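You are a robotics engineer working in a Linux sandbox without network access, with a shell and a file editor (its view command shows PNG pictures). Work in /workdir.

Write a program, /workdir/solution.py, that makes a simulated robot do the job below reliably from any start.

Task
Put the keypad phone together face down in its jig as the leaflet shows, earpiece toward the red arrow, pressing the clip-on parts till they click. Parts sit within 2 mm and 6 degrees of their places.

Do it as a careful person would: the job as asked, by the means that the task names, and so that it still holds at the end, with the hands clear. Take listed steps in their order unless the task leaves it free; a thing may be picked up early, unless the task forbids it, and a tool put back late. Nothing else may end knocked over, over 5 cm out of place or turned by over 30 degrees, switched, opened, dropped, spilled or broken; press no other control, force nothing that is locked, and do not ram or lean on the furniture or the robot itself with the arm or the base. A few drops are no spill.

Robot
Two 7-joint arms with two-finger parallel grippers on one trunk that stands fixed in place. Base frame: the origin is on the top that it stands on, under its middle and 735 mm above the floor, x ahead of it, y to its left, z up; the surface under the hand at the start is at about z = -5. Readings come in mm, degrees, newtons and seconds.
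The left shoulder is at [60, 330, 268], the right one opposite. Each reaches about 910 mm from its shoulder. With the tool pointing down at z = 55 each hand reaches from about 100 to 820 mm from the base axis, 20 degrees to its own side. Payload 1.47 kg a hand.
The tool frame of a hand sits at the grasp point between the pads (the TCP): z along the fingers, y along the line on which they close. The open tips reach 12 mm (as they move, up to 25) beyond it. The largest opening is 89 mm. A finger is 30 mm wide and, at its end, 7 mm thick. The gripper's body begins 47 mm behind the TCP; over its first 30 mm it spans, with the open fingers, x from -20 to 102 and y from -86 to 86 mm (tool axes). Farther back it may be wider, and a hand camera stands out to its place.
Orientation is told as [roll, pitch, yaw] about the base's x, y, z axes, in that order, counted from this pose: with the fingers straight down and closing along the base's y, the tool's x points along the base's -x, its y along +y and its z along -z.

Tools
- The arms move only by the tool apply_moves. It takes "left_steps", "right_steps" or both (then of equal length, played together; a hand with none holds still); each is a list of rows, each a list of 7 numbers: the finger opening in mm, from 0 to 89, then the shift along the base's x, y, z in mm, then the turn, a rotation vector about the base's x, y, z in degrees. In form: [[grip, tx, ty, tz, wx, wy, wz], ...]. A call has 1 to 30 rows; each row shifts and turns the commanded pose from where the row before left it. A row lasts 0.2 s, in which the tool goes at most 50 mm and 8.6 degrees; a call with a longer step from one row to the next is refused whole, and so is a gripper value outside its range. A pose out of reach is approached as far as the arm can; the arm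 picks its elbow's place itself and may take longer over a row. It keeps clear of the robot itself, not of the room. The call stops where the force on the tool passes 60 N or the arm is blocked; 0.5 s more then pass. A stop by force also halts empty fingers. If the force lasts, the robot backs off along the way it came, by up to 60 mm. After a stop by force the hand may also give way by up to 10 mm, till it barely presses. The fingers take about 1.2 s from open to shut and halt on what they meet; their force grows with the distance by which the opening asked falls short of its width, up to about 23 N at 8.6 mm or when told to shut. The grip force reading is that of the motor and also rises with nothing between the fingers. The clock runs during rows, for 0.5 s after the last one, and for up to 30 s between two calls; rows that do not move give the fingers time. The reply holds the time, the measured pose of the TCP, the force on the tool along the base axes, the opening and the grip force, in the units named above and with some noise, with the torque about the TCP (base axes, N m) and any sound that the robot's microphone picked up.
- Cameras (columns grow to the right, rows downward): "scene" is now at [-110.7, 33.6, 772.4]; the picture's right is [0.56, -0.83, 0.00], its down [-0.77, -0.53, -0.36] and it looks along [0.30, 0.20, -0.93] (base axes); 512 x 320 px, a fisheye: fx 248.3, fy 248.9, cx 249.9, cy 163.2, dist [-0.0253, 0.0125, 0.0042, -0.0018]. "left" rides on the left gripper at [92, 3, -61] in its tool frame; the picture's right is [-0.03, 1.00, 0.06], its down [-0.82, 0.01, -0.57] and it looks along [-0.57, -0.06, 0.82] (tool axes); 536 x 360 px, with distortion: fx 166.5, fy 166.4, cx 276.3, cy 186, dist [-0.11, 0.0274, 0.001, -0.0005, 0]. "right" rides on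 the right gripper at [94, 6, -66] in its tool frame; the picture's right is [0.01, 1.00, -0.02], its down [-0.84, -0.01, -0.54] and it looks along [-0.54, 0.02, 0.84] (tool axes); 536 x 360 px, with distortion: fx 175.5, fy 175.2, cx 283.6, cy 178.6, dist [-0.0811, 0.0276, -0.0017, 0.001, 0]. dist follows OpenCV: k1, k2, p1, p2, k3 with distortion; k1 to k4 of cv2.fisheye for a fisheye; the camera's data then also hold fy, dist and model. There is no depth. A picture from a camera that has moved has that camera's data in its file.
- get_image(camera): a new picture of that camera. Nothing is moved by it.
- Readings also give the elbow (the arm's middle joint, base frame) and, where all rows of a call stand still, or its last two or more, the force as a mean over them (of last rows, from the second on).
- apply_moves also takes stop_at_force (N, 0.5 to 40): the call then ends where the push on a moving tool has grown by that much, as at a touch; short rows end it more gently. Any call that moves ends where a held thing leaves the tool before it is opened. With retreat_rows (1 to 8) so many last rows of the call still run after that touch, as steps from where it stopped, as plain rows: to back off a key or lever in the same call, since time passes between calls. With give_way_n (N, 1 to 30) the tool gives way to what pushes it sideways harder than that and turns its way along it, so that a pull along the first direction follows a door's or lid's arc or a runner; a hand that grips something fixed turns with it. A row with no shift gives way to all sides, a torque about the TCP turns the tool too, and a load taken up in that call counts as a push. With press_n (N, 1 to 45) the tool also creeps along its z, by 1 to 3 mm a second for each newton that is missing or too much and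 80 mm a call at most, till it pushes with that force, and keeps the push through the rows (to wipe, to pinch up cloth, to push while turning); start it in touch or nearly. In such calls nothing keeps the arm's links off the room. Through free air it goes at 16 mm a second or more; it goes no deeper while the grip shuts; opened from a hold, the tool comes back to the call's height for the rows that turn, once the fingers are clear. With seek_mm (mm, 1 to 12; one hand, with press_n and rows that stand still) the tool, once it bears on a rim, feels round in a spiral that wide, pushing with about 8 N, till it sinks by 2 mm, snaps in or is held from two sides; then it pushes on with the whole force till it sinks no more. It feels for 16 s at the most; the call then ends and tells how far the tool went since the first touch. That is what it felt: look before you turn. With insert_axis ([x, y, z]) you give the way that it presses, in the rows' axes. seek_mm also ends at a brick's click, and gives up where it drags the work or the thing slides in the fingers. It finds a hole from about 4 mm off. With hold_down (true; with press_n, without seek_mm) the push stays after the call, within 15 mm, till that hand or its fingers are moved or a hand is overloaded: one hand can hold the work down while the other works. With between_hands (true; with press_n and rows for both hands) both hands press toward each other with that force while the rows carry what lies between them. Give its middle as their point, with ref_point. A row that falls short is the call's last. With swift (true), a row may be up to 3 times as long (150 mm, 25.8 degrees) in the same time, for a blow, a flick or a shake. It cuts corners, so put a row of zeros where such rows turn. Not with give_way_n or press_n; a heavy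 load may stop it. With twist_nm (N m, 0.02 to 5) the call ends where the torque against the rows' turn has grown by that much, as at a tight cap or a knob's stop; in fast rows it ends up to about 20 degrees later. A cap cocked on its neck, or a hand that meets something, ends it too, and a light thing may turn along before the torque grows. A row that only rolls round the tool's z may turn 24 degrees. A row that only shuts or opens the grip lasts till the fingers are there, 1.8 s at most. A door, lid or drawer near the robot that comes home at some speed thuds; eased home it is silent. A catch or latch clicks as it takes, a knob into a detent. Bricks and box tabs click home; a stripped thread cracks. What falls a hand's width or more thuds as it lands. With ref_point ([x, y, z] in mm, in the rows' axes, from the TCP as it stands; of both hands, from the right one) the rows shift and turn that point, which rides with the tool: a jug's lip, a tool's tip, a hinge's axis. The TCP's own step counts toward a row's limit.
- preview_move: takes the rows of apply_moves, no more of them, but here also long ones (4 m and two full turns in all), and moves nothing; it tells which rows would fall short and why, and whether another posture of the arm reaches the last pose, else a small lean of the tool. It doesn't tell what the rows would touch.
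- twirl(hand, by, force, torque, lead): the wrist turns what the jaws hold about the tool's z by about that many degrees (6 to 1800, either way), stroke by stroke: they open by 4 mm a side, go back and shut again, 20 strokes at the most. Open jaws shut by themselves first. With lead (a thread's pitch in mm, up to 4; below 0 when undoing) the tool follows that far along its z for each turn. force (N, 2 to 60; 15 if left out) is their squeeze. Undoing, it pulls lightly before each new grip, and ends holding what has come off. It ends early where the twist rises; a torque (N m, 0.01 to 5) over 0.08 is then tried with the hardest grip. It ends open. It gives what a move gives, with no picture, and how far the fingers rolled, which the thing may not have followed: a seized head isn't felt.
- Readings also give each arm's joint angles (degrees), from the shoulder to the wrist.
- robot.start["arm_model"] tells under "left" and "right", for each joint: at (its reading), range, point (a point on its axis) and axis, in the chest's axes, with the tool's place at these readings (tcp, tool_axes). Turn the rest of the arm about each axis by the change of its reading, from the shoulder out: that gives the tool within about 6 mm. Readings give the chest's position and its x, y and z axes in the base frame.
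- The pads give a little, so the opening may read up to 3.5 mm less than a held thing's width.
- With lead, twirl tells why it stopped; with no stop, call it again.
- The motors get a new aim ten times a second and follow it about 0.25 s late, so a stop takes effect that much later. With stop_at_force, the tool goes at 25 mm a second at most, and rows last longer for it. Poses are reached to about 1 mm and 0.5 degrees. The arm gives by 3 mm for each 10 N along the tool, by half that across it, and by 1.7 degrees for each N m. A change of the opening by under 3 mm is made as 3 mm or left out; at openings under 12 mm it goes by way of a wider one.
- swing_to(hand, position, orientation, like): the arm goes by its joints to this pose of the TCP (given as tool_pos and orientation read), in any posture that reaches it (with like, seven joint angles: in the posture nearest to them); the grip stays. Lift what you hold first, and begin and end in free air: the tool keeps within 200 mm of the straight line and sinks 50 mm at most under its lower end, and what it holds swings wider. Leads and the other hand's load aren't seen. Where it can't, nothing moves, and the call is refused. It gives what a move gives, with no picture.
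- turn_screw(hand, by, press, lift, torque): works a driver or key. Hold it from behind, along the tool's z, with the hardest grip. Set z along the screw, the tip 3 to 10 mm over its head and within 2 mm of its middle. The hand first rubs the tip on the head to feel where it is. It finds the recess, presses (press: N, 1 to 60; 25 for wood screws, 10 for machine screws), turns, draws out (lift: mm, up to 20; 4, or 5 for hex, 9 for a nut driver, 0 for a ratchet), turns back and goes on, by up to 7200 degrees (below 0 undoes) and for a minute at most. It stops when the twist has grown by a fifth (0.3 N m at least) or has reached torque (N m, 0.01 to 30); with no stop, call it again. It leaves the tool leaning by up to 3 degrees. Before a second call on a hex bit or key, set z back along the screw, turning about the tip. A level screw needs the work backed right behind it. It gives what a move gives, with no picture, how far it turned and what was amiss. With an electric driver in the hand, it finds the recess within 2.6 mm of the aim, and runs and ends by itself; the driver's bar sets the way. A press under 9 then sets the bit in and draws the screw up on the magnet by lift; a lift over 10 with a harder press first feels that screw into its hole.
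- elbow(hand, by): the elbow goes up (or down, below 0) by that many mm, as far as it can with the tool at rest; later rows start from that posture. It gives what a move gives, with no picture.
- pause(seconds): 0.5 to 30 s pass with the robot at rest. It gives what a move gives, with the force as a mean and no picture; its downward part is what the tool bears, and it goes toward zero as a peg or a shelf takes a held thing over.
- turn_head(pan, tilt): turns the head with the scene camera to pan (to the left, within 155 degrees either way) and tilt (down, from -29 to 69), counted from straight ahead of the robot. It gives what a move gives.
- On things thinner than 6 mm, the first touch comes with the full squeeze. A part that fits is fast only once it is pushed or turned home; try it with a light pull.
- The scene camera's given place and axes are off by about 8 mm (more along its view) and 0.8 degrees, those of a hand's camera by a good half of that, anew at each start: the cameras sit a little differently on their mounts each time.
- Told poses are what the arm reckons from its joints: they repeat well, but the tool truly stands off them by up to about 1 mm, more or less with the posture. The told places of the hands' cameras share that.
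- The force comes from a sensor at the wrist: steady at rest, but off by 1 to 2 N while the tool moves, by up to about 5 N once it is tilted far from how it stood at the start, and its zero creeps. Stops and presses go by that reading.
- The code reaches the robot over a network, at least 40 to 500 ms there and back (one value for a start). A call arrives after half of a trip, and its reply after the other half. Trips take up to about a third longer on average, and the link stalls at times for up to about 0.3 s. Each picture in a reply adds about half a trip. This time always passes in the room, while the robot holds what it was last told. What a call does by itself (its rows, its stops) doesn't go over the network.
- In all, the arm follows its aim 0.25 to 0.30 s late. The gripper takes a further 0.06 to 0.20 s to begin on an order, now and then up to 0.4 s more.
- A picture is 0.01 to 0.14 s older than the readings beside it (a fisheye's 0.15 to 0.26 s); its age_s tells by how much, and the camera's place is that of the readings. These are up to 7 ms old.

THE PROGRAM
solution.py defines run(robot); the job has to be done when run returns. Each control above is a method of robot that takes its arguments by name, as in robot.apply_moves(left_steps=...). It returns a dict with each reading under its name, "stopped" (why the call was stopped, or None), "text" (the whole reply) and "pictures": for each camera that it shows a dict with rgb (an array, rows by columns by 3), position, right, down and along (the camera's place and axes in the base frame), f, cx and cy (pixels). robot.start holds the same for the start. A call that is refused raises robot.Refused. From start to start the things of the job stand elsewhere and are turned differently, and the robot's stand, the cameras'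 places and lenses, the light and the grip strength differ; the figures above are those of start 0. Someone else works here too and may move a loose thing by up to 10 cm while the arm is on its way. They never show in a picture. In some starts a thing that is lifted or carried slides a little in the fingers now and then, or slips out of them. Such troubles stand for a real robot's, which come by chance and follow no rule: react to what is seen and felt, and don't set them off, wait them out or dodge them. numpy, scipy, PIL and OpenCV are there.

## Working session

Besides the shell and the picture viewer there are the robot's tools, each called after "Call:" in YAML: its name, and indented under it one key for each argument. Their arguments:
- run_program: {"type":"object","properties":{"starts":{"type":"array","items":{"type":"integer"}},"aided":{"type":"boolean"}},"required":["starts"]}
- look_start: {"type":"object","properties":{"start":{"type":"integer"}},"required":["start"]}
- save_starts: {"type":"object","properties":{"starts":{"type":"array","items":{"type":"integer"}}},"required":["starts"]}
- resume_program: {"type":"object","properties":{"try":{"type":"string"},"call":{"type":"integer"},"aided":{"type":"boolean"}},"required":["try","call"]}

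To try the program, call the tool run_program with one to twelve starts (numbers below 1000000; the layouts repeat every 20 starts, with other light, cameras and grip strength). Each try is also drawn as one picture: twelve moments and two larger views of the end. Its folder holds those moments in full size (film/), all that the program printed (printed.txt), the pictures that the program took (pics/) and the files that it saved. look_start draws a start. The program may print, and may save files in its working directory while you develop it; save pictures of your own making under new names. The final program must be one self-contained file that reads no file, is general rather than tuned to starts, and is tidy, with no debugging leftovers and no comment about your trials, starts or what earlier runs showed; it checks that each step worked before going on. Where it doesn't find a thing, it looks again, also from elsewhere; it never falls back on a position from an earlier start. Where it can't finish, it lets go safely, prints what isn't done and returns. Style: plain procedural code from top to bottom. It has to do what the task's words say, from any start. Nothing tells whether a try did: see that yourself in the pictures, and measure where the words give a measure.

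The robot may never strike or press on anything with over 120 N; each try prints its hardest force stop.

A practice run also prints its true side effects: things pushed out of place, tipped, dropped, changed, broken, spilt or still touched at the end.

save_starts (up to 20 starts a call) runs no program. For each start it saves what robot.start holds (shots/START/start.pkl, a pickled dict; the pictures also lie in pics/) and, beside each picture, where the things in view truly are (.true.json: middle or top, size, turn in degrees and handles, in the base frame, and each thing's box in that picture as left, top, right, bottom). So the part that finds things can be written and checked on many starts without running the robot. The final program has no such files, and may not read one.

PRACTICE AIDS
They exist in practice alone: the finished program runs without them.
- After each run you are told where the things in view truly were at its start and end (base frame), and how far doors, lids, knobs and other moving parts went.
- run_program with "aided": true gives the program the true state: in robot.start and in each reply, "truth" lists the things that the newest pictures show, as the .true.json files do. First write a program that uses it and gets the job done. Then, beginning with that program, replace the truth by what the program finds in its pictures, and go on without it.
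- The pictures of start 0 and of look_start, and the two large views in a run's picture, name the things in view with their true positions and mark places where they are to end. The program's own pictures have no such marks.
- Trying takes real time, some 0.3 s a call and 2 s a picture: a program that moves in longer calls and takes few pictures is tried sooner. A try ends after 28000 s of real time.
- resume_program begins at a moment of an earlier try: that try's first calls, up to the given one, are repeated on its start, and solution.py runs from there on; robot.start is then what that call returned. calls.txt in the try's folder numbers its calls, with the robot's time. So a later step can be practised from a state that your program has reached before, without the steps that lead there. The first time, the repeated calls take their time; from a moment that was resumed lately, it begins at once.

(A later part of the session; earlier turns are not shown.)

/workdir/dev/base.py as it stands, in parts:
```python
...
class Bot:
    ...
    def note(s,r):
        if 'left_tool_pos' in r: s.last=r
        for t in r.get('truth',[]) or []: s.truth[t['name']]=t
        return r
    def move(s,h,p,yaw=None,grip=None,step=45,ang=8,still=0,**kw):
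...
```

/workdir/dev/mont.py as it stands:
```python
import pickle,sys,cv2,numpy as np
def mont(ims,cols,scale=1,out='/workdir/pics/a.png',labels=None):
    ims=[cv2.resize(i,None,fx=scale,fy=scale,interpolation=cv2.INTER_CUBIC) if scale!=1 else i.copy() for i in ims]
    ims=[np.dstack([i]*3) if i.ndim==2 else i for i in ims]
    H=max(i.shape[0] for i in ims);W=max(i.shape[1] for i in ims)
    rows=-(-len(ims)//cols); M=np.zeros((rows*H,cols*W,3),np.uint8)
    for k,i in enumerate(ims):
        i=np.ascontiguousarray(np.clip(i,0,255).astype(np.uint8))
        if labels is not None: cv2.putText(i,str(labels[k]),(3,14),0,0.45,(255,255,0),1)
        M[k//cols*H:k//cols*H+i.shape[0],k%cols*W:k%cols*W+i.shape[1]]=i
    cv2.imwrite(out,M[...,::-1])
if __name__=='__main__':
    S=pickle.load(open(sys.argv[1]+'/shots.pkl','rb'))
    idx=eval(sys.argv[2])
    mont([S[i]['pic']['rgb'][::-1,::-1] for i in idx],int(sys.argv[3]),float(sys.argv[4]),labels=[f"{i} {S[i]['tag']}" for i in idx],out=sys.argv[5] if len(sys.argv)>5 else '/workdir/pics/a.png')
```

```bash
cd /workdir && grep -v '^right_\|^left_\|^chest\|^head' runs/009_start0/printed.txt | sed 's/stopped in row//; s/the commanded pose.*//; s/tool went since the first touch//; s/, /,/g' | cut -c1-200 | head -150
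```

```text
front shell left rel 0 ([300.0,143.0,17.0],91.0,0,[11.0,23.0])
   grip [301.1,143.2,33.1] [0.0,0.0,-179.0] F [-0.2,0.1,0.0] g 55.9 22.8 16.7 
   lifted ([299.0,144.0,57.0],91.0,0,[51.0,63.0])
   near [315.4,25.9,48.6] [0.2,0.1,-6.9] F [0.0,0.0,-0.2] g 55.9 22.4 26.0 
   near ([317.0,26.0,32.0],-97.0,0,[27.0,38.0])
   press exp 41.4 [315.3,25.8,45.0] [0.2,0.1,-6.9] F [-0.1,0.2,-0.2] g 55.9 22.4 27.7 
   seek exp 41.4 [316.4,25.8,40.9] [0.0,-0.1,-5.8] F [-5.0,8.7,11.0] g 55.9 22.8 45.0 the left : [-0.1,1.1,-1.9]
   in ([318.0,26.0,26.0],-96.0,1,[19.0,33.0]) ([316.0,26.0,13.0],-95.0,0,[3.0,22.0])
   open [316.9,23.5,42.0] [0.3,0.1,-5.4] F [-0.1,0.3,-0.1] g 64.5 0.0 47.9 
   DONE -0.2 2.0 ([318.0,25.0,26.0],-95.0,1,[19.0,34.0])
red call key left rel 90 ([376.0,295.0,15.0],-97.0,0,[11.0,19.0])
   grip [376.7,294.6,41.7] [0.1,0.2,84.4] F [-0.1,0.2,0.5] g 11.9 22.6 57.9 
   lifted ([377.0,295.0,48.0],-96.0,0,[44.0,52.0])
!! left_elbow: [48.1,322.1,565.0]
left joints allow a turn about the tool's z of: [100.0,-290.0]
 3 (left hand): the held thing left the tool; 
LOST ([357.0,275.0,7.0],-98.0,180,[3.0,11.0])
red call key left rel 90 ([357.0,275.0,7.0],-98.0,180,[3.0,11.0])
!! left_elbow: [73.1,325.1,565.0]
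left joints allow a turn about the tool's z of: [90.0,-310.0]
stops so far: 1,the hardest at 121 N
 1 (left hand): the force on the tool passed its limit at 121 N (the readings are from after the stop); 
   grip [358.7,274.7,39.9] [-0.1,-0.1,82.0] F [-0.2,0.5,-0.3] g 0.0 18.7 69.7 stops so far: 1,the hardest at 121 N |  1 (left hand): the force on the tool passed its limit at 121 N (the readings are f
   lifted ([374.0,273.0,7.0],-98.0,0,[3.0,11.0])
   near [313.8,42.9,55.9] [-0.1,0.2,85.1] F [0.2,0.1,0.0] g 0.0 18.7 75.8 stops so far: 1,the hardest at 121 N
   near ([374.0,273.0,7.0],-98.0,0,[3.0,11.0])
   press exp 48.5 [313.7,43.1,52.2] [-0.1,0.2,85.0] F [-0.1,0.3,-0.2] g 0.0 19.0 77.5 stops so far: 1,the hardest at 121 N
   seek exp 48.5 [314.6,40.4,49.3] [-0.3,-0.3,84.1] F [1.1,2.2,5.2] g 0.0 16.9 95.1 the left : [0.5,-2.3,0.0] | stops so far: 1,the hardest at 121 N
   in ([374.0,273.0,7.0],-98.0,0,[3.0,11.0]) ([316.0,25.0,13.0],-95.0,0,[3.0,22.0])
   open [313.6,40.5,50.3] [-0.4,0.2,85.1] F [-0.4,0.4,2.5] g 16.7 0.0 98.2 stops so far: 1,the hardest at 121 N
   DONE -252.1 36.2 ([374.0,273.0,7.0],-98.0,0,[3.0,11.0])
green call key left rel 90 ([322.0,301.0,15.0],-97.0,0,[11.0,19.0])
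   grip [321.1,299.4,40.9] [-0.4,0.1,83.2] F [-0.1,0.1,0.1] g 11.9 22.8 108.6 stops so far: 1,the hardest at 121 N
   lifted ([322.0,301.0,48.0],-97.0,0,[44.0,52.0])
   near [311.4,6.5,56.3] [-0.3,0.1,85.2] F [-0.1,0.2,-0.1] g 11.9 23.7 116.0 stops so far: 1,the hardest at 121 N
   near ([312.0,8.0,30.0],-95.0,0,[27.0,34.0])
   press exp 48.5 [311.5,6.7,52.4] [-0.3,0.1,85.2] F [0.0,0.1,0.0] g 11.9 23.3 117.7 stops so far: 1,the hardest at 121 N
   seek exp 48.5 [310.6,8.8,52.7] [-0.3,0.8,85.0] F [0.1,0.3,-0.1] g 11.9 22.6 124.4 the left : [-1.1,2.6,0.1] | stops so far: 1,the hardest at 121 N |  3 (left hand): it sank and bears again,or is he
   in ([311.0,10.0,27.0],-95.0,1,[23.0,31.0]) ([316.0,25.0,13.0],-95.0,0,[3.0,22.0])
   open [310.7,8.8,52.6] [-0.3,0.8,85.0] F [0.1,0.4,-0.1] g 17.3 0.0 128.2 stops so far: 1,the hardest at 121 N
   DONE 15.4 -3.7 ([311.0,10.0,27.0],-95.0,1,[23.0,31.0])
!! left_elbow: [-18.0,381.9,551.0]
right hand out of reach,approached as far as the arm can: row 13 (row 13: the arm would meet the other arm; short by 8.0 mm and 1.0 degrees)
right joints allow a turn about the tool's z of: [160.0,-40.0]
stops so far: 1,the hardest at 121 N
!! left_elbow: [-18.0,381.9,551.0]
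right hand out of reach,approached as far as the arm can: row 1 (row 1: the arm would meet the other arm; short by 26.0 mm and 4.0 degrees)
right joints allow a turn about the tool's z of: [210.0,-110.0]
stops so far: 1,the hardest at 121 N
round menu key right rel 270 ([267.0,308.0,15.0],-97.0,0,[11.0,19.0])
   grip [266.1,308.1,40.8] [0.0,0.0,-88.8] F [-0.1,0.0,0.0] g 18.9 23.2 144.8 stops so far: 1,the hardest at 121 N
   lifted ([266.0,307.0,49.0],-97.0,0,[45.0,52.0])
   near [311.5,25.0,56.9] [0.2,-0.2,-95.1] F [-0.2,0.1,0.0] g 18.9 22.7 150.7 stops so far: 1,the hardest at 121 N
   near ([311.0,24.0,31.0],-104.0,1,[27.0,35.0])
   press exp 48.0 [311.3,24.9,53.1] [0.2,-0.2,-95.0] F [0.1,0.0,-0.1] g 18.9 23.0 152.4 stops so far: 1,the hardest at 121 N
   seek exp 48.0 [309.2,25.1,52.3] [0.0,0.3,-95.2] F [0.2,-1.9,7.4] g 18.9 23.1 169.7 the right : [-2.8,-1.1,-0.1] | stops so far: 1,the hardest at 121 N
   in ([309.0,25.0,27.0],-104.0,0,[23.0,31.0]) ([316.0,25.0,13.0],-95.0,0,[3.0,22.0])
   open [307.2,23.9,51.8] [-0.1,0.2,-95.2] F [-0.3,0.0,-0.2] g 23.5 0.1 172.5 stops so far: 1,the hardest at 121 N
   DONE 1.8 -8.9 ([307.0,24.0,27.0],-104.0,1,[23.0,31.0])
keypad left rel 180 ([333.0,228.0,15.0],-92.0,0,[11.0,19.0])
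   grip [332.3,230.1,36.8] [0.0,0.6,178.2] F [0.0,0.4,0.1] g 20.5 22.6 190.8 stops so far: 1,the hardest at 121 N
   lifted ([333.0,230.0,60.0],-92.0,0,[51.0,69.0])
   near [281.2,30.0,52.6] [-0.2,0.7,175.2] F [0.1,0.1,0.0] g 20.5 22.7 196.1 stops so far: 1,the hardest at 121 N
   near ([282.0,30.0,41.0],-95.0,1,[32.0,51.0])
   press exp 46.8 [281.3,29.9,48.8] [-0.2,0.7,175.2] F [0.0,0.4,0.1] g 20.5 22.4 197.7 stops so far: 1,the hardest at 121 N
   seek exp 46.8 [279.2,30.5,47.2] [0.0,0.6,173.9] F [-1.5,-2.9,7.3] g 20.5 22.1 215.1 the left : [-2.3,0.8,-0.1] | stops so far: 1,the hardest at 121 N
   in ([280.0,30.0,36.0],-96.0,1,[27.0,45.0]) ([317.0,26.0,13.0],-96.0,0,[3.0,22.0])
   open [278.9,33.9,47.0] [-0.2,0.6,175.1] F [0.2,0.2,0.0] g 52.1 0.0 218.3 stops so far: 1,the hardest at 121 N
   DONE -3.8 -36.5 ([281.0,33.0,32.0],-93.0,14,[23.0,42.0])
display right rel 0 ([258.0,249.0,15.0],103.0,0,[11.0,19.0])
   grip [256.3,248.0,39.0] [-0.1,0.0,-166.9] F [0.0,0.2,0.2] g 45.9 22.5 237.0 stops so far: 1,the hardest at 121 N
   lifted ([258.0,249.0,50.0],103.0,0,[46.0,54.0])
   near [344.2,21.3,54.9] [0.0,-0.1,-5.9] F [0.0,0.3,-0.2] g 45.9 22.4 245.5 stops so far: 1,the hardest at 121 N
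   near ([342.0,22.0,31.0],-96.0,0,[27.0,35.0])
   press exp 46.8 [344.3,21.5,51.7] [0.0,-0.1,-5.9] F [-0.4,0.1,1.7] g 45.9 22.5 247.2 stops so far: 1,the hardest at 121 N
   seek exp 46.8 [345.8,18.7,50.9] [0.0,-0.4,-4.8] F [1.8,0.6,6.0] g 45.9 22.5 264.4 the right : [1.3,-3.2,-0.9] | stops so far: 1,the hardest at 121 N
   in ([344.0,19.0,28.0],-95.0,1,[24.0,32.0]) ([317.0,25.0,13.0],-96.0,0,[3.0,22.0])
   open [344.0,17.5,51.0] [-0.1,0.1,-3.9] F [0.2,0.4,-0.1] g 52.1 0.0 267.2 stops so far: 1,the hardest at 121 N
   DONE 4.3 25.6 ([342.0,18.0,28.0],-94.0,1,[23.0,32.0])
earpiece left rel 0 ([398.0,221.0,14.0],-97.0,0,[11.0,17.0])
   grip [406.2,220.4,38.9] [-0.1,0.7,-6.8] F [0.1,0.4,-0.1] g 15.9 22.7 280.1 stops so far: 1,the hardest at 121 N
   lifted ([398.0,221.0,48.0],-97.0,0,[45.0,51.0])
   near [379.3,19.0,56.2] [-0.3,0.7,-6.1] F [0.2,0.2,-0.1] g 15.9 23.1 285.5 stops so far: 1,the hardest at 121 N
   near ([371.0,20.0,32.0],-96.0,0,[29.0,35.0])
   press exp 48.6 [379.5,18.7,54.0] [-0.3,0.7,-6.1] F [-0.5,1.1,3.4] g 15.9 23.1 287.2 stops so far: 1,the hardest at 121 N
   seek exp 48.6 [375.4,17.8,52.1] [-0.3,0.2,-6.1] F [-0.5,-1.1,6.4] g 15.9 22.7 304.1 the left : [-4.2,-0.8,-2.0] | stops so far: 1,the hardest at 121 N
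   in ([367.0,19.0,27.0],-96.0,1,[25.0,30.0]) ([318.0,25.0,13.0],-96.0,0,[3.0,22.0])
   open [375.4,19.7,52.0] [-0.3,0.3,-5.1] F [0.2,-0.3,0.1] g 18.4 0.1 307.2 stops so far: 1,the hardest at 121 N
   DONE -2.7 45.0 ([363.0,23.0,23.0],-93.0,90,[19.0,26.0])
green circuit board right rel 180 ([258.0,-82.0,13.0],-94.0,0,[11.0,15.0])
   grip [258.0,-82.4,31.3] [-0.3,-0.1,178.2] F [-0.4,0.2,0.7] g 50.0 22.9 325.2 stops so far: 1,the hardest at 121 N
   lifted ([258.0,-82.0,54.0],-92.0,0,[52.0,57.0])
!! left_elbow: [-14.8,392.2,549.1]
right joints allow a turn about the tool's z of: [160.0,-220.0]
stops so far: 1,the hardest at 121 N
 3 (right hand): the held thing left the tool; 
LOST ([316.0,25.0,37.0],-93.0,7,[29.0,46.0])
green circuit board left rel 180 ([316.0,25.0,37.0],-93.0,7,[29.0,46.0])
   grip [316.0,23.9,49.6] [-0.3,0.0,178.1] F [0.4,0.1,0.2] g 50.0 22.4 348.8 stops so far: 1,the hardest at 121 N
   lifted ([316.0,24.0,61.0],-91.0,8,[52.0,70.0])
   near [317.4,23.5,55.8] [-0.2,0.1,175.1] F [0.2,0.0,-0.3] g 49.7 21.8 353.2 stops so far: 1,the hardest at 121 N
   near ([317.0,24.0,44.0],-94.0,8,[35.0,53.0])
   press exp 47.6 [318.2,23.3,53.6] [-0.2,0.5,175.1] F [-0.2,-0.6,2.8] g 49.7 22.2 354.9 stops so far: 1,the hardest at 121 N
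   seek exp 47.6 [319.5,22.0,47.2] [0.0,-1.6,176.7] F [0.7,1.4,1.2] g 49.7 22.6 372.1 the left : [0.9,-0.8,-6.2] | stops so far: 1,the hardest at 121 N
   in ([319.0,22.0,35.0],-93.0,8,[26.0,44.0]) ([317.0,25.0,13.0],-96.0,0,[3.0,22.0])
   open [319.1,21.6,46.3] [0.0,-1.6,176.7] F [0.3,0.0,-0.1] g 56.4 0.0 375.0 stops so far: 1,the hardest at 121 N
   DONE 2.8 2.3 ([319.0,22.0,35.0],-93.0,7,[26.0,44.0])
ringer speaker right rel 180 ([387.0,-163.0,14.0],68.0,0,[11.0,17.0])
   grip [388.0,-163.0,37.8] [0.0,0.0,-22.0] F [0.0,0.0,0.3] g 30.0 23.2 390.0 stops so far: 1,the hardest at 121 N
   lifted ([387.0,-163.0,49.0],68.0,0,[46.0,51.0])
!! left_elbow: [-21.9,406.9,544.1]
right joints allow a turn about the tool's z of: [150.0,-240.0]
stops so far: 1,the hardest at 121 N
 17 (right hand): the held thing left the tool; 
LOST ([321.0,-66.0,11.0],52.0,20,[3.0,19.0])
ringer speaker right rel 180 ([321.0,-66.0,11.0],52.0,20,[3.0,19.0])
   grip [321.1,-65.6,36.3] [-0.5,-0.1,-37.7] F [-6.3,-7.4,20.6] g 18.1 22.8 407.3 stops so far: 1,the hardest at 121 N
!! left_elbow: [-21.0,407.0,543.9]
right joints allow a turn about the tool's z of: [270.0,-80.0]
stops so far: 1,the hardest at 121 N
 3 (right hand): the held thing left the tool; 
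LOST ([332.0,-56.0,6.0],48.0,0,[3.0,9.0])
ringer speaker right rel 180 ([332.0,-56.0,6.0],48.0,0,[3.0,9.0])
!! left_elbow: [-22.0,407.0,544.2]
right joints allow a turn about the tool's z of: [270.0,-130.0]
stops so far: 2,the hardest at 121 N
 1 (right hand): the force on the tool passed its limit at 86 N (the readings are from after the stop); 
   grip [332.6,-54.7,33.0] [0.4,0.3,-42.3] F [0.2,-0.3,2.5] g 0.0 16.6 417.6 stops so far: 2,the hardest at 121 N |  1 (right hand): the force on the tool passed its limit at 86 N (the readings are fr
   lifted ([331.0,-56.0,6.0],48.0,0,[3.0,9.0])
   near [278.0,32.2,63.8] [0.6,0.5,174.2] F [0.3,-0.2,1.5] g 0.0 14.1 425.4 stops so far: 2,the hardest at 121 N
   near ([331.0,-56.0,6.0],48.0,0,[3.0,9.0])
   press exp 55.8 [277.4,32.9,63.4] [0.5,0.5,174.2] F [-0.3,-0.8,4.7] g 0.0 14.5 427.0 stops so far: 2,the hardest at 121 N
   seek exp 55.8 [275.2,37.3,63.3] [0.4,0.4,174.2] F [-1.0,-1.2,8.5] g 0.0 14.5 444.0 the right : [-2.5,4.1,-0.1] | stops so far: 2,the hardest at 121 N
   in ([331.0,-56.0,6.0],48.0,0,[3.0,9.0]) ([319.0,27.0,13.0],-96.0,0,[3.0,22.0])
   open [275.4,36.1,63.4] [0.5,0.4,174.1] F [0.0,0.2,0.2] g 35.9 0.0 447.2 stops so far: 2,the hardest at 121 N
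   DONE 81.3 20.6 ([331.0,-56.0,6.0],48.0,0,[3.0,9.0])
camera right rel 180 ([381.0,-88.0,14.0],65.0,0,[11.0,17.0])
   grip [379.2,-88.2,38.0] [0.3,0.5,-24.9] F [0.2,0.0,0.1] g 11.9 22.8 458.5 stops so far: 2,the hardest at 121 N
   lifted ([380.0,-88.0,49.0],65.0,0,[46.0,52.0])
   near [362.5,20.9,63.1] [0.4,0.4,174.1] F [-0.1,0.2,-0.2] g 11.9 22.5 466.8 stops so far: 2,the hardest at 121 N
   near ([361.0,21.0,40.0],-96.0,0,[37.0,43.0])
   press exp 56.1 [362.9,21.3,60.3] [0.4,0.4,174.1] F [0.0,0.1,0.8] g 11.9 23.4 468.4 stops so far: 2,the hardest at 121 N
   seek exp 56.1 [358.7,16.9,56.7] [0.4,0.7,175.7] F [0.1,0.4,1.3] g 12.4 23.0 480.9 the right : [-4.9,-5.1,-3.0] | stops so far: 2,the hardest at 121 N |  3 (right hand): it sank and bears again,or i
   in ([358.0,17.0,33.0],-93.0,0,[30.0,36.0]) ([317.0,26.0,13.0],-97.0,0,[3.0,22.0])
   open [358.8,16.9,56.7] [0.4,0.7,175.7] F [0.0,0.0,0.0] g 18.1 0.2 484.2 stops so far: 2,the hardest at 121 N
   DONE 3.7 41.6 ([358.0,18.0,33.0],-91.0,6,[29.0,37.0])
rear frame right rel 0 ([253.0,-167.0,18.0],83.0,0,[11.0,25.0])
   grip [253.2,-167.0,33.3] [0.3,0.7,174.6] F [0.2,0.3,0.3] g 55.9 22.6 493.5 stops so far: 2,the hardest at 121 N
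   lifted ([253.0,-167.0,57.0],84.0,0,[51.0,64.0])
   near [319.2,27.3,57.1] [0.5,1.5,-5.1] F [-0.2,-2.2,8.9] g 55.9 22.7 502.2 stops so far: 2,the hardest at 121 N
```

```bash
cd /workdir
python3 -c "
import pickle
S=pickle.load(open('runs/009_start0/shots.pkl','rb'))
print([(i,s['tag']) for i,s in enumerate(S) if 'near' in s['tag'] or 'keypad' in s['tag']])"
```

```text
[(9, 'front shell near'), (24, 'red call key near'), (33, 'green call key near'), (42, 'round menu key near'), (46, 'keypad before'), (47, 'keypad before'), (48, 'keypad gripped'), (49, 'keypad lifted'), (50, 'keypad over'), (51, 'keypad near'), (52, 'keypad in'), (53, 'keypad done'), (60, 'display near'), (69, 'earpiece near'), (84, 'green circuit board near'), (104, 'ringer speaker near'), (113, 'camera near'), (122, 'rear frame near'), (131, 'small battery near'), (140, 'orange back cover near')]
```

```bash
cd /workdir && python3 - <<'EOF'
import sys;sys.path.insert(0,'dev')
import pickle
from mont import mont
S=pickle.load(open('runs/009_start0/shots.pkl','rb'))
idx=[9,31,33,42,47,48,49,53,67,69,113,131]
mont([S[i]['pic']['rgb'][::-1,::-1][100:260,160:360] for i in idx],4,2,labels=[S[i]['tag'] for i in idx])
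EOF
```

```text
(no output)
```

View /workdir/pics/a.png

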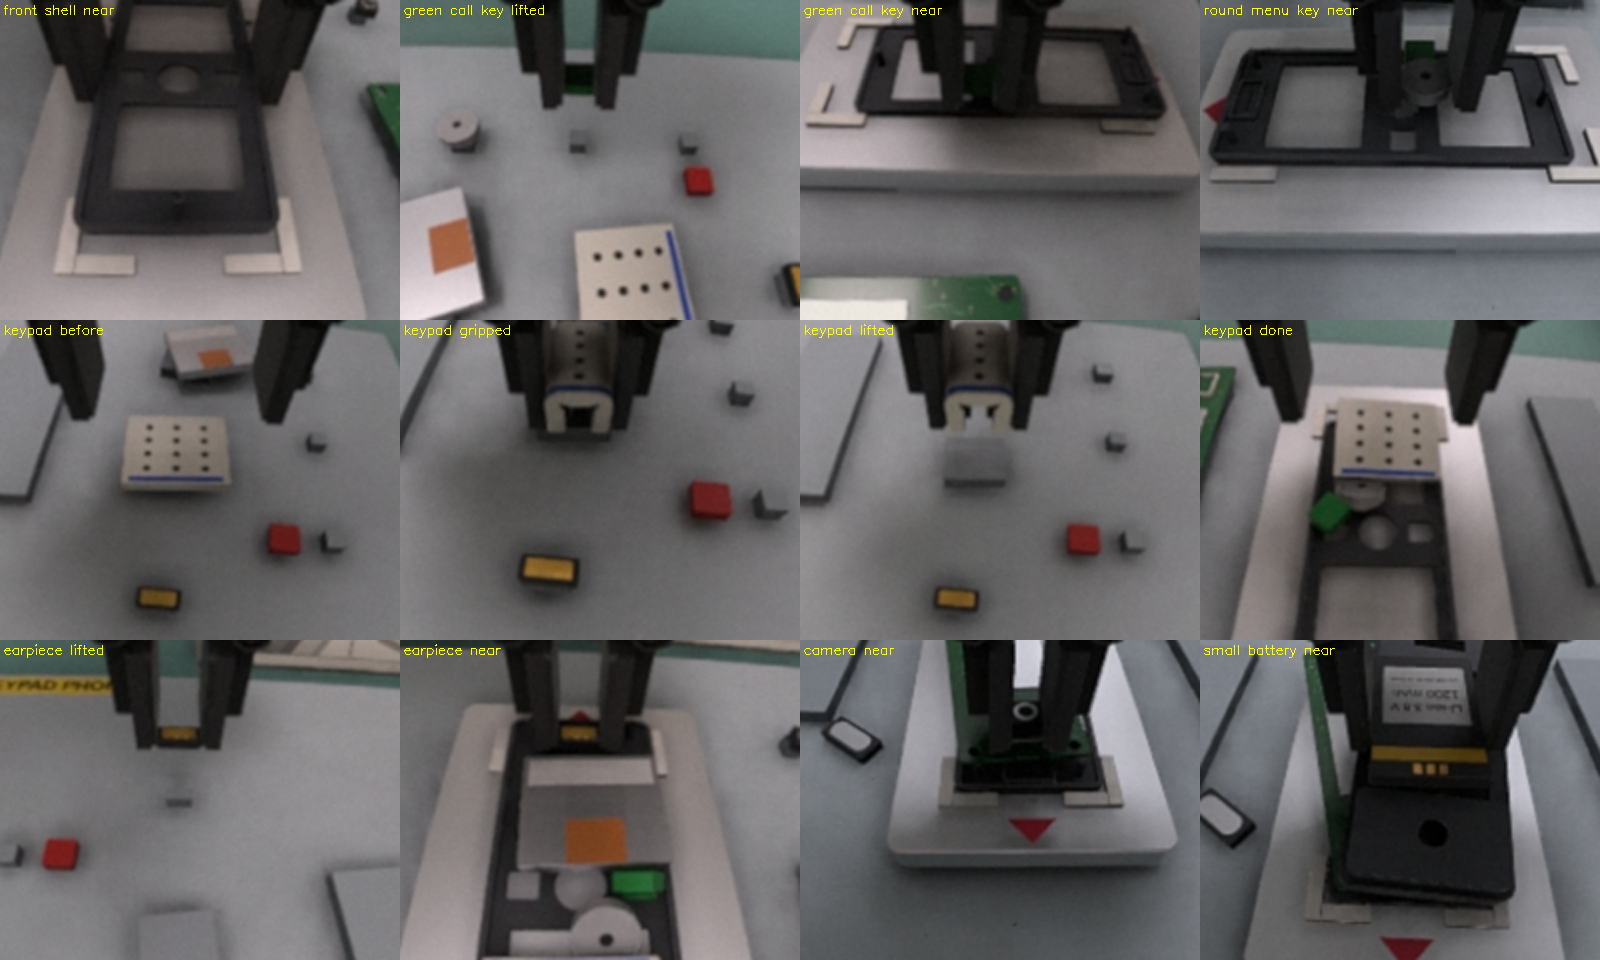

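```bash
cd /workdir && head -21 runs/007_start52/printed.txt | cut -c1-220; cat > dev/e6.py <<'EOF'
def run(robot):
    b=Bot(robot); T=dict(b.truth); h='left'
    J=np.array(T['phone jig']['centre'])
    b.move('right',[400,-230,300],0)
    P=np.array([J[0],J[1],90.]); b.move(h,P,0)
    def e(t): 
        r=b.last; print(t,(np.array(r[h+'_tool_pos'])-P).round(1),r[h+'_orientation'],r[h+'_joint angles'])
    def rows(R): b.note(robot.apply_moves(left_steps=[[89,*map(float,r),0,0,0] for r in R]))
    e('arrive')
    for i in range(3): b.note(robot.pause(seconds=1)); e('pause')
    for i in range(4): rows([[0,0,0]]); e('zero')
    for ax in (0,1):
        d=np.eye(3)[ax]*.2
        for i in range(10): rows([d]); e(f'+{ax} {0.2*(i+1):.1f}')
        for i in range(10): rows([-d]); e(f'-{ax} {2-0.2*(i+1):.1f}')
    for i in range(5): rows([[0,0,5],[0,0,-5]]); e('bob')
    for i in range(5): rows([[0,0,5]]+[[0,0,-1]]*5); e('bob slow')
    for i in range(5):
        pts=[np.zeros(3)]+[np.ones(3)*a for a in (2,2,-1.5,-1.5,1,1,-.7,-.7,.4,.4,0)]
        rows(np.diff(pts,axis=0)); e('dither')
    for i in range(12): rows([[0,0,-.5]]); P[2]-=.5; e('down .5')
    for i in range(8): rows([[0,0,-2]]); P[2]-=2; e('down 2')
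EOF
cat dev/base.py dev/e6.py > solution.py
```

```text
 None [-0.6  1.1 -0.4] [353.4, -13.9, 199.6] [0.2, -0.2, -90.1] F [0.1, -0.2, 0.0] g 88.9 0.0 [64.1, -5.7, -16.5, 127.8, -2.2, 57.6, -41.0] [83.1, -317.0, 565.1] 5.5
pause None [-0.5  0.7 -0.3] [353.5, -14.3, 199.7] [0.1, -0.1, -89.9] F [-0.1, -0.1, 0.2] g 88.9 0.1 [64.1, -5.7, -16.6, 127.9, -2.1, 57.6, -41.3] [83.0, -317.9, 565.0] 6.8
pause None [-0.5  0.7 -0.3] [353.5, -14.3, 199.7] [0.1, -0.1, -89.9] F [0.1, -0.2, 0.1] g 88.9 0.0 [64.1, -5.7, -16.6, 127.9, -2.1, 57.6, -41.3] [83.0, -317.9, 565.0] 8.2
pause None [-0.5  0.7 -0.3] [353.5, -14.3, 199.7] [0.1, -0.1, -89.9] F [0.2, -0.2, 0.0] g 88.9 0.1 [64.1, -5.7, -16.6, 127.9, -2.1, 57.6, -41.3] [83.0, -317.9, 565.0] 9.5
[0.3, 0, 0] None [-0.8  0.7 -0.3] [353.5, -14.3, 199.7] [0.1, -0.1, -89.9] F [0.0, -0.2, 0.1] g 88.9 0.1 [64.1, -5.7, -16.6, 127.9, -2.1, 57.6, -41.3] [83.0, -317.9, 565.0] 10.7
[0.3, 0, 0] None [-0.3 -0.1 -0.5] [354.3, -15.1, 199.5] [0.1, -0.1, -89.9] F [-0.1, -0.2, -0.1] g 88.9 0.1 [64.1, -5.7, -16.6, 127.8, -2.1, 57.6, -41.4] [83.0, -317.9, 565.0] 11.8
[0.3, 0, 0] None [-1.   0.1 -0.6] [353.9, -14.9, 199.4] [0.1, -0.1, -89.9] F [0.0, -0.3, -0.1] g 88.9 0.1 [64.1, -5.7, -16.6, 127.9, -2.1, 57.6, -41.4] [83.0, -317.9, 565.0] 12.9
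[-0.3, 0, 0] None [-0.6  0.1 -0.6] [354.0, -14.9, 199.4] [0.1, -0.1, -89.9] F [0.0, -0.2, -0.1] g 88.9 0.2 [64.1, -5.7, -16.6, 127.9, -2.1, 57.6, -41.4] [83.0, -317.9, 565.0] 14.0
[-0.3, 0, 0] None [-0.3  0.1 -0.6] [354.0, -14.9, 199.4] [0.1, -0.1, -89.9] F [-0.2, -0.1, -0.1] g 88.9 0.0 [64.1, -5.7, -16.6, 127.9, -2.1, 57.6, -41.4] [83.0, -317.9, 565.0] 15.1
[-0.3, 0, 0] None [ 0.   0.1 -0.6] [354.0, -14.9, 199.4] [0.1, -0.1, -89.9] F [-0.2, -0.2, 0.0] g 88.9 0.0 [64.1, -5.7, -16.6, 127.9, -2.1, 57.6, -41.4] [83.0, -317.9, 565.0] 16.2
[0, 0.3, 0] None [-0.7  0.6 -0.4] [353.3, -14.1, 199.6] [0.1, -0.1, -89.9] F [-0.1, -0.1, 0.1] g 88.9 0.1 [64.1, -5.8, -16.5, 127.9, -2.1, 57.6, -41.2] [82.0, -318.0, 565.1] 17.3
[0, 0.3, 0] None [-0.7  0.2 -0.4] [353.3, -14.2, 199.6] [0.1, -0.1, -89.9] F [0.1, 0.0, 0.0] g 88.9 0.0 [64.1, -5.7, -16.5, 127.9, -2.1, 57.6, -41.2] [82.0, -318.0, 565.1] 18.4
[0, -0.3, 0] None [-0.6  0.5 -0.4] [353.4, -14.2, 199.6] [0.1, -0.1, -89.9] F [0.0, -0.1, 0.0] g 88.9 0.0 [64.1, -5.7, -16.5, 127.9, -2.1, 57.6, -41.2] [82.0, -318.0, 565.1] 19.5
[0, -0.3, 0] None [-0.7  0.8 -0.4] [353.3, -14.2, 199.6] [0.1, -0.1, -89.9] F [-0.1, 0.0, 0.0] g 88.9 0.1 [64.1, -5.7, -16.5, 127.9, -2.1, 57.6, -41.3] [82.0, -318.0, 565.1] 20.6
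[0, 0, -0.3] None [-0.7  0.8 -0.1] [353.3, -14.2, 199.6] [0.1, -0.1, -89.9] F [-0.1, -0.1, -0.1] g 88.9 0.2 [64.1, -5.7, -16.5, 127.9, -2.1, 57.6, -41.2] [82.0, -318.0, 565.1] 21.7
[0, 0, -0.3] None [-0.7  0.8  0.2] [353.3, -14.2, 199.6] [0.1, -0.1, -89.9] F [-0.2, 0.0, 0.1] g 88.9 0.1 [64.1, -5.7, -16.5, 127.9, -2.1, 57.6, -41.3] [82.0, -318.0, 565.1] 22.9
[0, 0, 0.3] None [-0.7  0.8 -0.1] [353.3, -14.2, 199.6] [0.1, -0.1, -89.9] F [0.1, 0.0, -0.1] g 88.9 0.0 [64.1, -5.7, -16.5, 127.9, -2.1, 57.6, -41.3] [82.0, -318.0, 565.1] 24.0
[0, 0, 0.3] None [-0.7  0.8 -0.4] [353.3, -14.2, 199.6] [0.1, -0.1, -89.9] F [0.0, -0.1, 0.0] g 88.9 0.0 [64.1, -5.7, -16.5, 127.9, -2.1, 57.6, -41.2] [82.0, -318.0, 565.1] 25.1
[0, 0, -10] None [-1.1 -0.2 -0.3] [352.9, -15.2, 189.7] [0.1, -0.1, -89.9] F [0.1, -0.3, 0.1] g 88.9 0.0 [64.0, -5.1, -16.5, 129.0, -2.0, 55.9, -41.4] [84.0, -315.1, 564.1] 26.2
[0, 0, -10] None [-0.8  0.2 -0.1] [353.2, -14.8, 179.9] [0.1, -0.1, -89.9] F [-0.1, 0.2, 0.1] g 88.9 0.1 [63.8, -4.3, -16.4, 129.9, -1.7, 54.3, -41.6] [86.0, -310.8, 563.9] 27.3
[0, 0, 10] None [-1.1 -0.3 -0.4] [352.9, -15.3, 189.6] [0.1, -0.1, -89.9] F [-0.1, 0.0, -0.1] g 88.9 0.1 [63.7, -5.2, -16.3, 129.1, -2.0, 55.9, -41.4] [83.8, -314.8, 563.9] 28.4
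```

Call:
run_program:
  starts: [0]
  aided: true

```text
start 0: the program ran to its end; ended at 102 s after 84 calls; force stops 0; side effects: none; picture: runs/010_start0/film.png
truly, at the start (base frame, mm): front shell middle [300.0, 143.0, 17.0], turned 91.0 degrees; display middle [258.0, 249.0, 15.0], turned 103.0 degrees; keypad middle [333.0, 228.0, 15.0], turned -92.0 degrees; round menu key middle [267.0, 308.0, 15.0], turned -97.0 degrees; green call key middle [322.0, 301.0, 15.0], turned -97.0 degrees; red call key middle [376.0, 295.0, 15.0], turned -97.0 degrees; earpiece middle [398.0, 221.0, 14.0], turned -97.0 degrees; green circuit board middle [258.0, -82.0, 13.0], turned -94.0 degrees; camera middle [378.0, -90.0, 14.0], turned 65.0 degrees; ringer speaker middle [387.0, -163.0, 14.0], turned 68.0 degrees; rear frame middle [250.0, -169.0, 18.0], turned 83.0 degrees; small battery middle [368.0, -246.0, 15.0], turned 7.0 degrees; orange back cover middle [231.0, -251.0, 16.0], turned -96.0 degrees; keypad phone leaflet middle [584.0, -23.0, 128.0], turned -96.0 degrees; phone jig middle [314.0, 25.0, 13.0], turned -97.0 degrees; keypad phone parts board middle [319.0, 25.0, 7.0], turned -97.0 degrees
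truly, at the end (base frame, mm): front shell middle [300.0, 143.0, 17.0], turned 91.0 degrees; display middle [258.0, 249.0, 15.0], turned 103.0 degrees; keypad middle [333.0, 228.0, 15.0], turned -92.0 degrees; round menu key middle [267.0, 308.0, 15.0], turned -97.0 degrees; green call key middle [322.0, 301.0, 15.0], turned -97.0 degrees; red call key middle [376.0, 295.0, 15.0], turned -97.0 degrees; earpiece middle [398.0, 221.0, 14.0], turned -97.0 degrees; green circuit board middle [258.0, -82.0, 13.0], turned -94.0 degrees; camera middle [378.0, -90.0, 14.0], turned 65.0 degrees; ringer speaker middle [387.0, -163.0, 14.0], turned 68.0 degrees; rear frame middle [250.0, -169.0, 18.0], turned 83.0 degrees; small battery middle [368.0, -246.0, 15.0], turned 7.0 degrees; orange back cover middle [231.0, -251.0, 16.0], turned -96.0 degrees; phone jig middle [314.0, 25.0, 13.0], turned -97.0 degrees; keypad phone parts board middle [319.0, 25.0, 7.0], turned -97.0 degrees; keypad phone leaflet middle [584.0, -23.0, 128.0], turned -96.0 degrees
0.0, 0.1, 0.0] [56.6, -0.3, -6.4, 142.8, 0.0, 37.7, -129.8]
bob slow [ 0.4 -0.2  0.1] [0.0, 0.0, 0.0] [56.5, -0.3, -6.3, 142.7, 0.0, 37.6, -129.8]
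bob slow [ 0.3 -0.1 -0.5] [0.0, 0.1, 0.0] [56.4, -0.2, -6.3, 142.7, 0.0, 37.5, -129.8]
bob slow [0.2 0.  0. ] [0.0, 0.1, 0.0] [56.4, -0.3, -6.2, 142.7, 0.0, 37.6, -129.8]
bob slow [0.3 0.1 0.4] [0.0, 0.1, 0.0] [56.3, -0.3, -6.1, 142.7, 0.0, 37.7, -129.8]
dither [-0.2  0.1 -0.3] [0.0, 0.0, 0.0] [56.2, -0.3, -6.0, 142.8, 0.0, 37.5, -129.8]
dither [ 0.1 -0.2 -0.5] [0.0, 0.1, 0.0] [56.0, -0.2, -5.8, 142.7, 0.0, 37.5, -129.8]
dither [0.4 0.1 0.6] [0.0, 0.0, 0.0] [55.9, -0.3, -5.7, 142.7, 0.0, 37.7, -129.8]
dither [0.4 0.2 0.5] [0.0, 0.0, 0.0] [55.8, -0.3, -5.6, 142.7, 0.0, 37.7, -129.8]
dither [ 0.5  0.1 -0.4] [0.0, 0.1, 0.0] [55.7, -0.2, -5.5, 142.7, 0.0, 37.6, -129.8]
down .5 [0.5 0.  0.1] [0.0, 0.0, 0.0] [55.7, -0.2, -5.5, 142.7, 0.0, 37.6, -129.8]
down .5 [ 0.5  0.1 -0.4] [0.0, 0.1, 0.0] [55.7, 0.0, -5.5, 142.7, 0.0, 37.4, -129.8]
down .5 [0.5 0.  0.3] [0.0, 0.0, 0.0] [55.7, -0.1, -5.5, 142.8, 0.0, 37.4, -129.8]
down .5 [ 0.4  0.1 -0.3] [0.0, 0.1, 0.0] [55.6, 0.1, -5.5, 142.8, 0.1, 37.2, -129.9]
down .5 [0.4 0.  0.4] [0.0, 0.0, 0.0] [55.7, 0.1, -5.5, 142.8, 0.1, 37.2, -129.9]
down .5 [ 0.5 -0.1 -0.3] [0.0, 0.1, 0.0] [55.6, 0.2, -5.5, 142.8, 0.1, 37.0, -129.9]
down .5 [ 0.5 -0.2  0.3] [0.0, 0.1, 0.0] [55.6, 0.2, -5.5, 142.8, 0.1, 37.0, -129.9]
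down .5 [ 0.4 -0.2 -0.4] [0.0, 0.1, 0.0] [55.6, 0.4, -5.5, 142.9, 0.1, 36.8, -129.9]
down .5 [ 0.4 -0.2  0.2] [0.0, 0.1, 0.0] [55.6, 0.4, -5.5, 142.9, 0.1, 36.8, -129.9]
down .5 [ 0.5 -0.1 -0.5] [0.0, 0.1, 0.0] [55.6, 0.5, -5.4, 142.9, 0.1, 36.6, -129.9]
down .5 [ 0.5 -0.1  0. ] [0.0, 0.1, 0.0] [55.6, 0.5, -5.5, 142.9, 0.1, 36.6, -129.9]
down .5 [ 0.4 -0.2 -0.2] [0.0, 0.0, 0.0] [55.6, 0.7, -5.4, 143.0, 0.2, 36.4, -129.9]
down 2 [ 0.6 -0.1  0.5] [0.0, 0.0, 0.0] [55.6, 0.8, -5.4, 143.0, 0.2, 36.2, -129.9]
down 2 [ 0.3 -0.2  0.5] [0.0, 0.1, 0.0] [55.6, 1.1, -5.4, 143.1, 0.2, 35.8, -130.0]
down 2 [0.2 0.3 0.3] [0.0, 0.1, 0.0] [55.6, 1.5, -5.4, 143.2, 0.3, 35.4, -130.0]
down 2 [ 0.1  0.3 -0.4] [0.1, 0.1, 0.0] [55.5, 1.8, -5.4, 143.3, 0.3, 35.0, -130.1]
down 2 [0.5 0.  0. ] [0.0, 0.1, 0.0] [55.5, 2.1, -5.3, 143.3, 0.4, 34.6, -130.1]
down 2 [ 0.5  0.  -0.1] [0.0, 0.0, 0.0] [55.5, 2.4, -5.3, 143.4, 0.5, 34.2, -130.1]
down 2 [ 0.5  0.  -0.4] [0.0, 0.1, 0.0] [55.5, 2.8, -5.3, 143.4, 0.5, 33.8, -130.2]
down 2 [ 0.4 -0.1 -0.2] [0.0, 0.1, 0.0] [55.5, 3.1, -5.3, 143.5, 0.6, 33.5, -130.2]
```

```bash
cd /workdir && head -53 runs/010_start0/printed.txt | sed 's/, /,/g'| cut -c1-90
```

```text
arrive [0.  0.1 0.1] [0.2,0.1,0.1] [57.1,-0.1,-6.9,142.5,-0.1,37.8,-129.5]
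pause [0.  0.2 0. ] [0.0,0.0,0.0] [57.1,-0.2,-6.9,142.7,0.0,37.5,-129.8]
pause [0.  0.2 0. ] [0.0,0.0,0.0] [57.1,-0.2,-6.9,142.7,0.0,37.5,-129.8]
pause [0.  0.2 0. ] [0.0,0.0,0.0] [57.1,-0.2,-6.9,142.7,0.0,37.5,-129.8]
zero [0.  0.2 0. ] [0.0,0.0,0.0] [57.1,-0.2,-6.9,142.7,0.0,37.5,-129.8]
zero [0.  0.2 0. ] [0.0,0.0,0.0] [57.1,-0.2,-6.9,142.7,0.0,37.5,-129.8]
zero [0.  0.2 0. ] [0.0,0.0,0.0] [57.1,-0.2,-6.9,142.7,0.0,37.5,-129.8]
zero [0.  0.2 0. ] [0.0,0.0,0.0] [57.1,-0.2,-6.9,142.7,0.0,37.5,-129.8]
+0 0.2 [0.  0.2 0. ] [0.0,0.0,0.0] [57.1,-0.2,-6.9,142.7,0.0,37.5,-129.8]
+0 0.4 [0.  0.2 0. ] [0.0,0.0,0.0] [57.1,-0.2,-6.9,142.7,0.0,37.5,-129.8]
+0 0.6 [ 0.7  0.4 -0.2] [0.0,0.0,0.0] [57.0,-0.2,-7.0,142.7,0.0,37.5,-129.9]
+0 0.8 [ 0.7  0.3 -0.2] [0.0,0.0,0.0] [57.0,-0.2,-7.0,142.7,0.0,37.5,-129.9]
+0 1.0 [ 0.7  0.3 -0.2] [0.0,0.0,0.0] [57.0,-0.2,-7.0,142.7,0.0,37.5,-129.9]
+0 1.2 [ 0.7  0.3 -0.2] [0.0,0.0,0.0] [57.0,-0.2,-7.0,142.7,0.0,37.5,-129.9]
+0 1.4 [ 1.4 -0.4 -0.4] [0.0,0.1,0.0] [57.0,0.0,-7.0,142.5,0.0,37.6,-129.9]
+0 1.6 [ 1.4 -0.4 -0.3] [0.0,0.0,0.0] [57.0,0.0,-7.0,142.5,0.0,37.6,-129.9]
+0 1.8 [ 1.4 -0.4 -0.3] [0.0,0.0,0.0] [57.0,0.0,-7.0,142.5,0.0,37.6,-129.9]
+0 2.0 [ 2.4  0.1 -0.2] [0.0,0.1,0.0] [57.0,0.0,-7.0,142.5,0.0,37.6,-130.1]
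-0 1.8 [ 2.3  0.1 -0.2] [0.0,0.1,0.0] [57.0,0.0,-7.0,142.5,0.0,37.6,-130.1]
-0 1.6 [ 2.3  0.1 -0.2] [0.0,0.0,0.0] [57.0,0.0,-7.0,142.5,0.0,37.6,-130.1]
-0 1.4 [ 1.3 -0.3 -0.3] [0.0,0.0,0.0] [57.0,0.0,-6.9,142.5,0.0,37.6,-129.9]
-0 1.2 [ 1.4 -0.3 -0.3] [0.0,0.1,0.0] [57.0,0.0,-6.9,142.5,0.0,37.6,-129.9]
-0 1.0 [ 1.4 -0.3 -0.3] [0.0,0.0,0.0] [57.0,0.0,-6.9,142.5,0.0,37.6,-129.9]
-0 0.8 [ 0.8  0.3 -0.3] [0.0,0.0,0.0] [57.0,-0.2,-6.9,142.7,0.0,37.5,-129.9]
-0 0.6 [ 0.8  0.3 -0.4] [0.0,0.1,0.0] [57.0,-0.2,-6.9,142.7,0.0,37.5,-129.9]
-0 0.4 [ 0.8  0.3 -0.3] [0.0,0.0,0.0] [57.0,-0.2,-6.9,142.7,0.0,37.5,-129.9]
-0 0.2 [ 0.2 -0.2 -0.5] [0.0,0.0,0.0] [57.1,-0.2,-6.9,142.7,0.0,37.5,-129.8]
-0 0.0 [ 0.3 -0.2 -0.5] [0.0,0.0,0.0] [57.1,-0.2,-6.9,142.7,0.0,37.5,-129.8]
+1 0.2 [ 0.3 -0.2 -0.5] [0.0,0.0,0.0] [57.1,-0.2,-6.9,142.7,0.0,37.5,-129.8]
+1 0.4 [ 0.3 -0.2 -0.5] [0.0,0.0,0.0] [57.1,-0.2,-6.9,142.7,0.0,37.5,-129.8]
+1 0.6 [ 0.3 -0.2 -0.5] [0.0,0.0,0.0] [57.1,-0.2,-6.9,142.7,0.0,37.5,-129.8]
+1 0.8 [-0.5  0.7 -0.4] [0.0,0.0,0.0] [57.1,-0.4,-6.9,143.0,0.0,37.5,-129.8]
+1 1.0 [-0.4  0.7 -0.4] [0.0,0.0,0.0] [57.1,-0.4,-6.9,142.9,0.0,37.5,-129.8]
+1 1.2 [ 0.6  1.1 -0.6] [0.0,0.1,0.0] [57.0,-0.3,-6.9,142.9,0.0,37.5,-129.9]
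+1 1.4 [ 0.5  1.  -0.7] [0.0,0.0,0.0] [57.0,-0.3,-6.9,142.9,0.0,37.5,-129.9]
+1 1.6 [ 0.5  1.  -0.6] [0.0,0.0,0.0] [57.0,-0.3,-6.9,142.9,0.0,37.5,-129.9]
+1 1.8 [ 0.5  1.  -0.6] [0.0,0.0,0.0] [57.0,-0.3,-6.9,142.9,0.0,37.5,-129.9]
+1 2.0 [-0.3  2.  -0.7] [0.0,0.0,0.0] [57.0,-0.5,-6.9,143.1,-0.1,37.4,-129.9]
-1 1.8 [-0.2  2.  -0.7] [0.0,0.0,0.0] [57.0,-0.5,-6.9,143.1,-0.1,37.4,-129.9]
-1 1.6 [-0.3  2.  -0.7] [0.0,0.0,0.0] [57.0,-0.5,-6.9,143.1,-0.1,37.4,-129.9]
-1 1.4 [ 0.4  1.2 -0.7] [0.0,0.1,0.0] [57.0,-0.3,-6.9,142.9,0.0,37.5,-129.9]
-1 1.2 [ 0.3  1.3 -0.7] [0.0,0.1,0.0] [57.0,-0.3,-6.9,142.9,0.0,37.5,-129.9]
-1 1.0 [ 0.3  1.3 -0.7] [0.0,0.0,0.0] [57.0,-0.3,-6.9,142.9,0.0,37.5,-129.9]
-1 0.8 [ 0.3  1.3 -0.7] [0.0,0.0,0.0] [57.0,-0.3,-6.9,142.9,0.0,37.5,-129.9]
-1 0.6 [ 0.3  1.2 -0.7] [0.0,0.0,0.0] [57.0,-0.3,-6.9,142.9,0.0,37.5,-129.9]
-1 0.4 [-0.5  0.7  0.6] [0.0,0.0,0.0] [57.0,-0.5,-6.8,142.9,-0.1,37.6,-129.7]
-1 0.2 [ 0.2 -0.4  0.3] [0.0,0.1,0.0] [57.0,-0.3,-6.8,142.7,0.0,37.7,-129.8]
-1 0.0 [ 0.2 -0.4  0.3] [0.0,0.0,0.0] [57.0,-0.3,-6.8,142.7,0.0,37.7,-129.8]
bob [ 0.1 -0.4 -0.2] [0.0,0.1,0.0] [57.0,-0.2,-6.8,142.7,0.0,37.6,-129.8]
bob [-0.1  0.4 -0.2] [0.0,0.1,0.0] [56.9,-0.3,-6.7,142.8,0.0,37.6,-129.8]
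bob [ 0.3  0.2 -0.4] [0.0,0.1,0.0] [56.8,-0.2,-6.6,142.7,0.0,37.5,-129.8]
bob [ 0.4  0.1 -0.1] [0.0,0.1,0.0] [56.7,-0.2,-6.5,142.7,0.0,37.6,-129.8]
bob [ 0.3 -0.2  0.3] [0.0,0.0,0.0] [56.7,-0.3,-6.5,142.7,0.0,37.6,-129.8]
```

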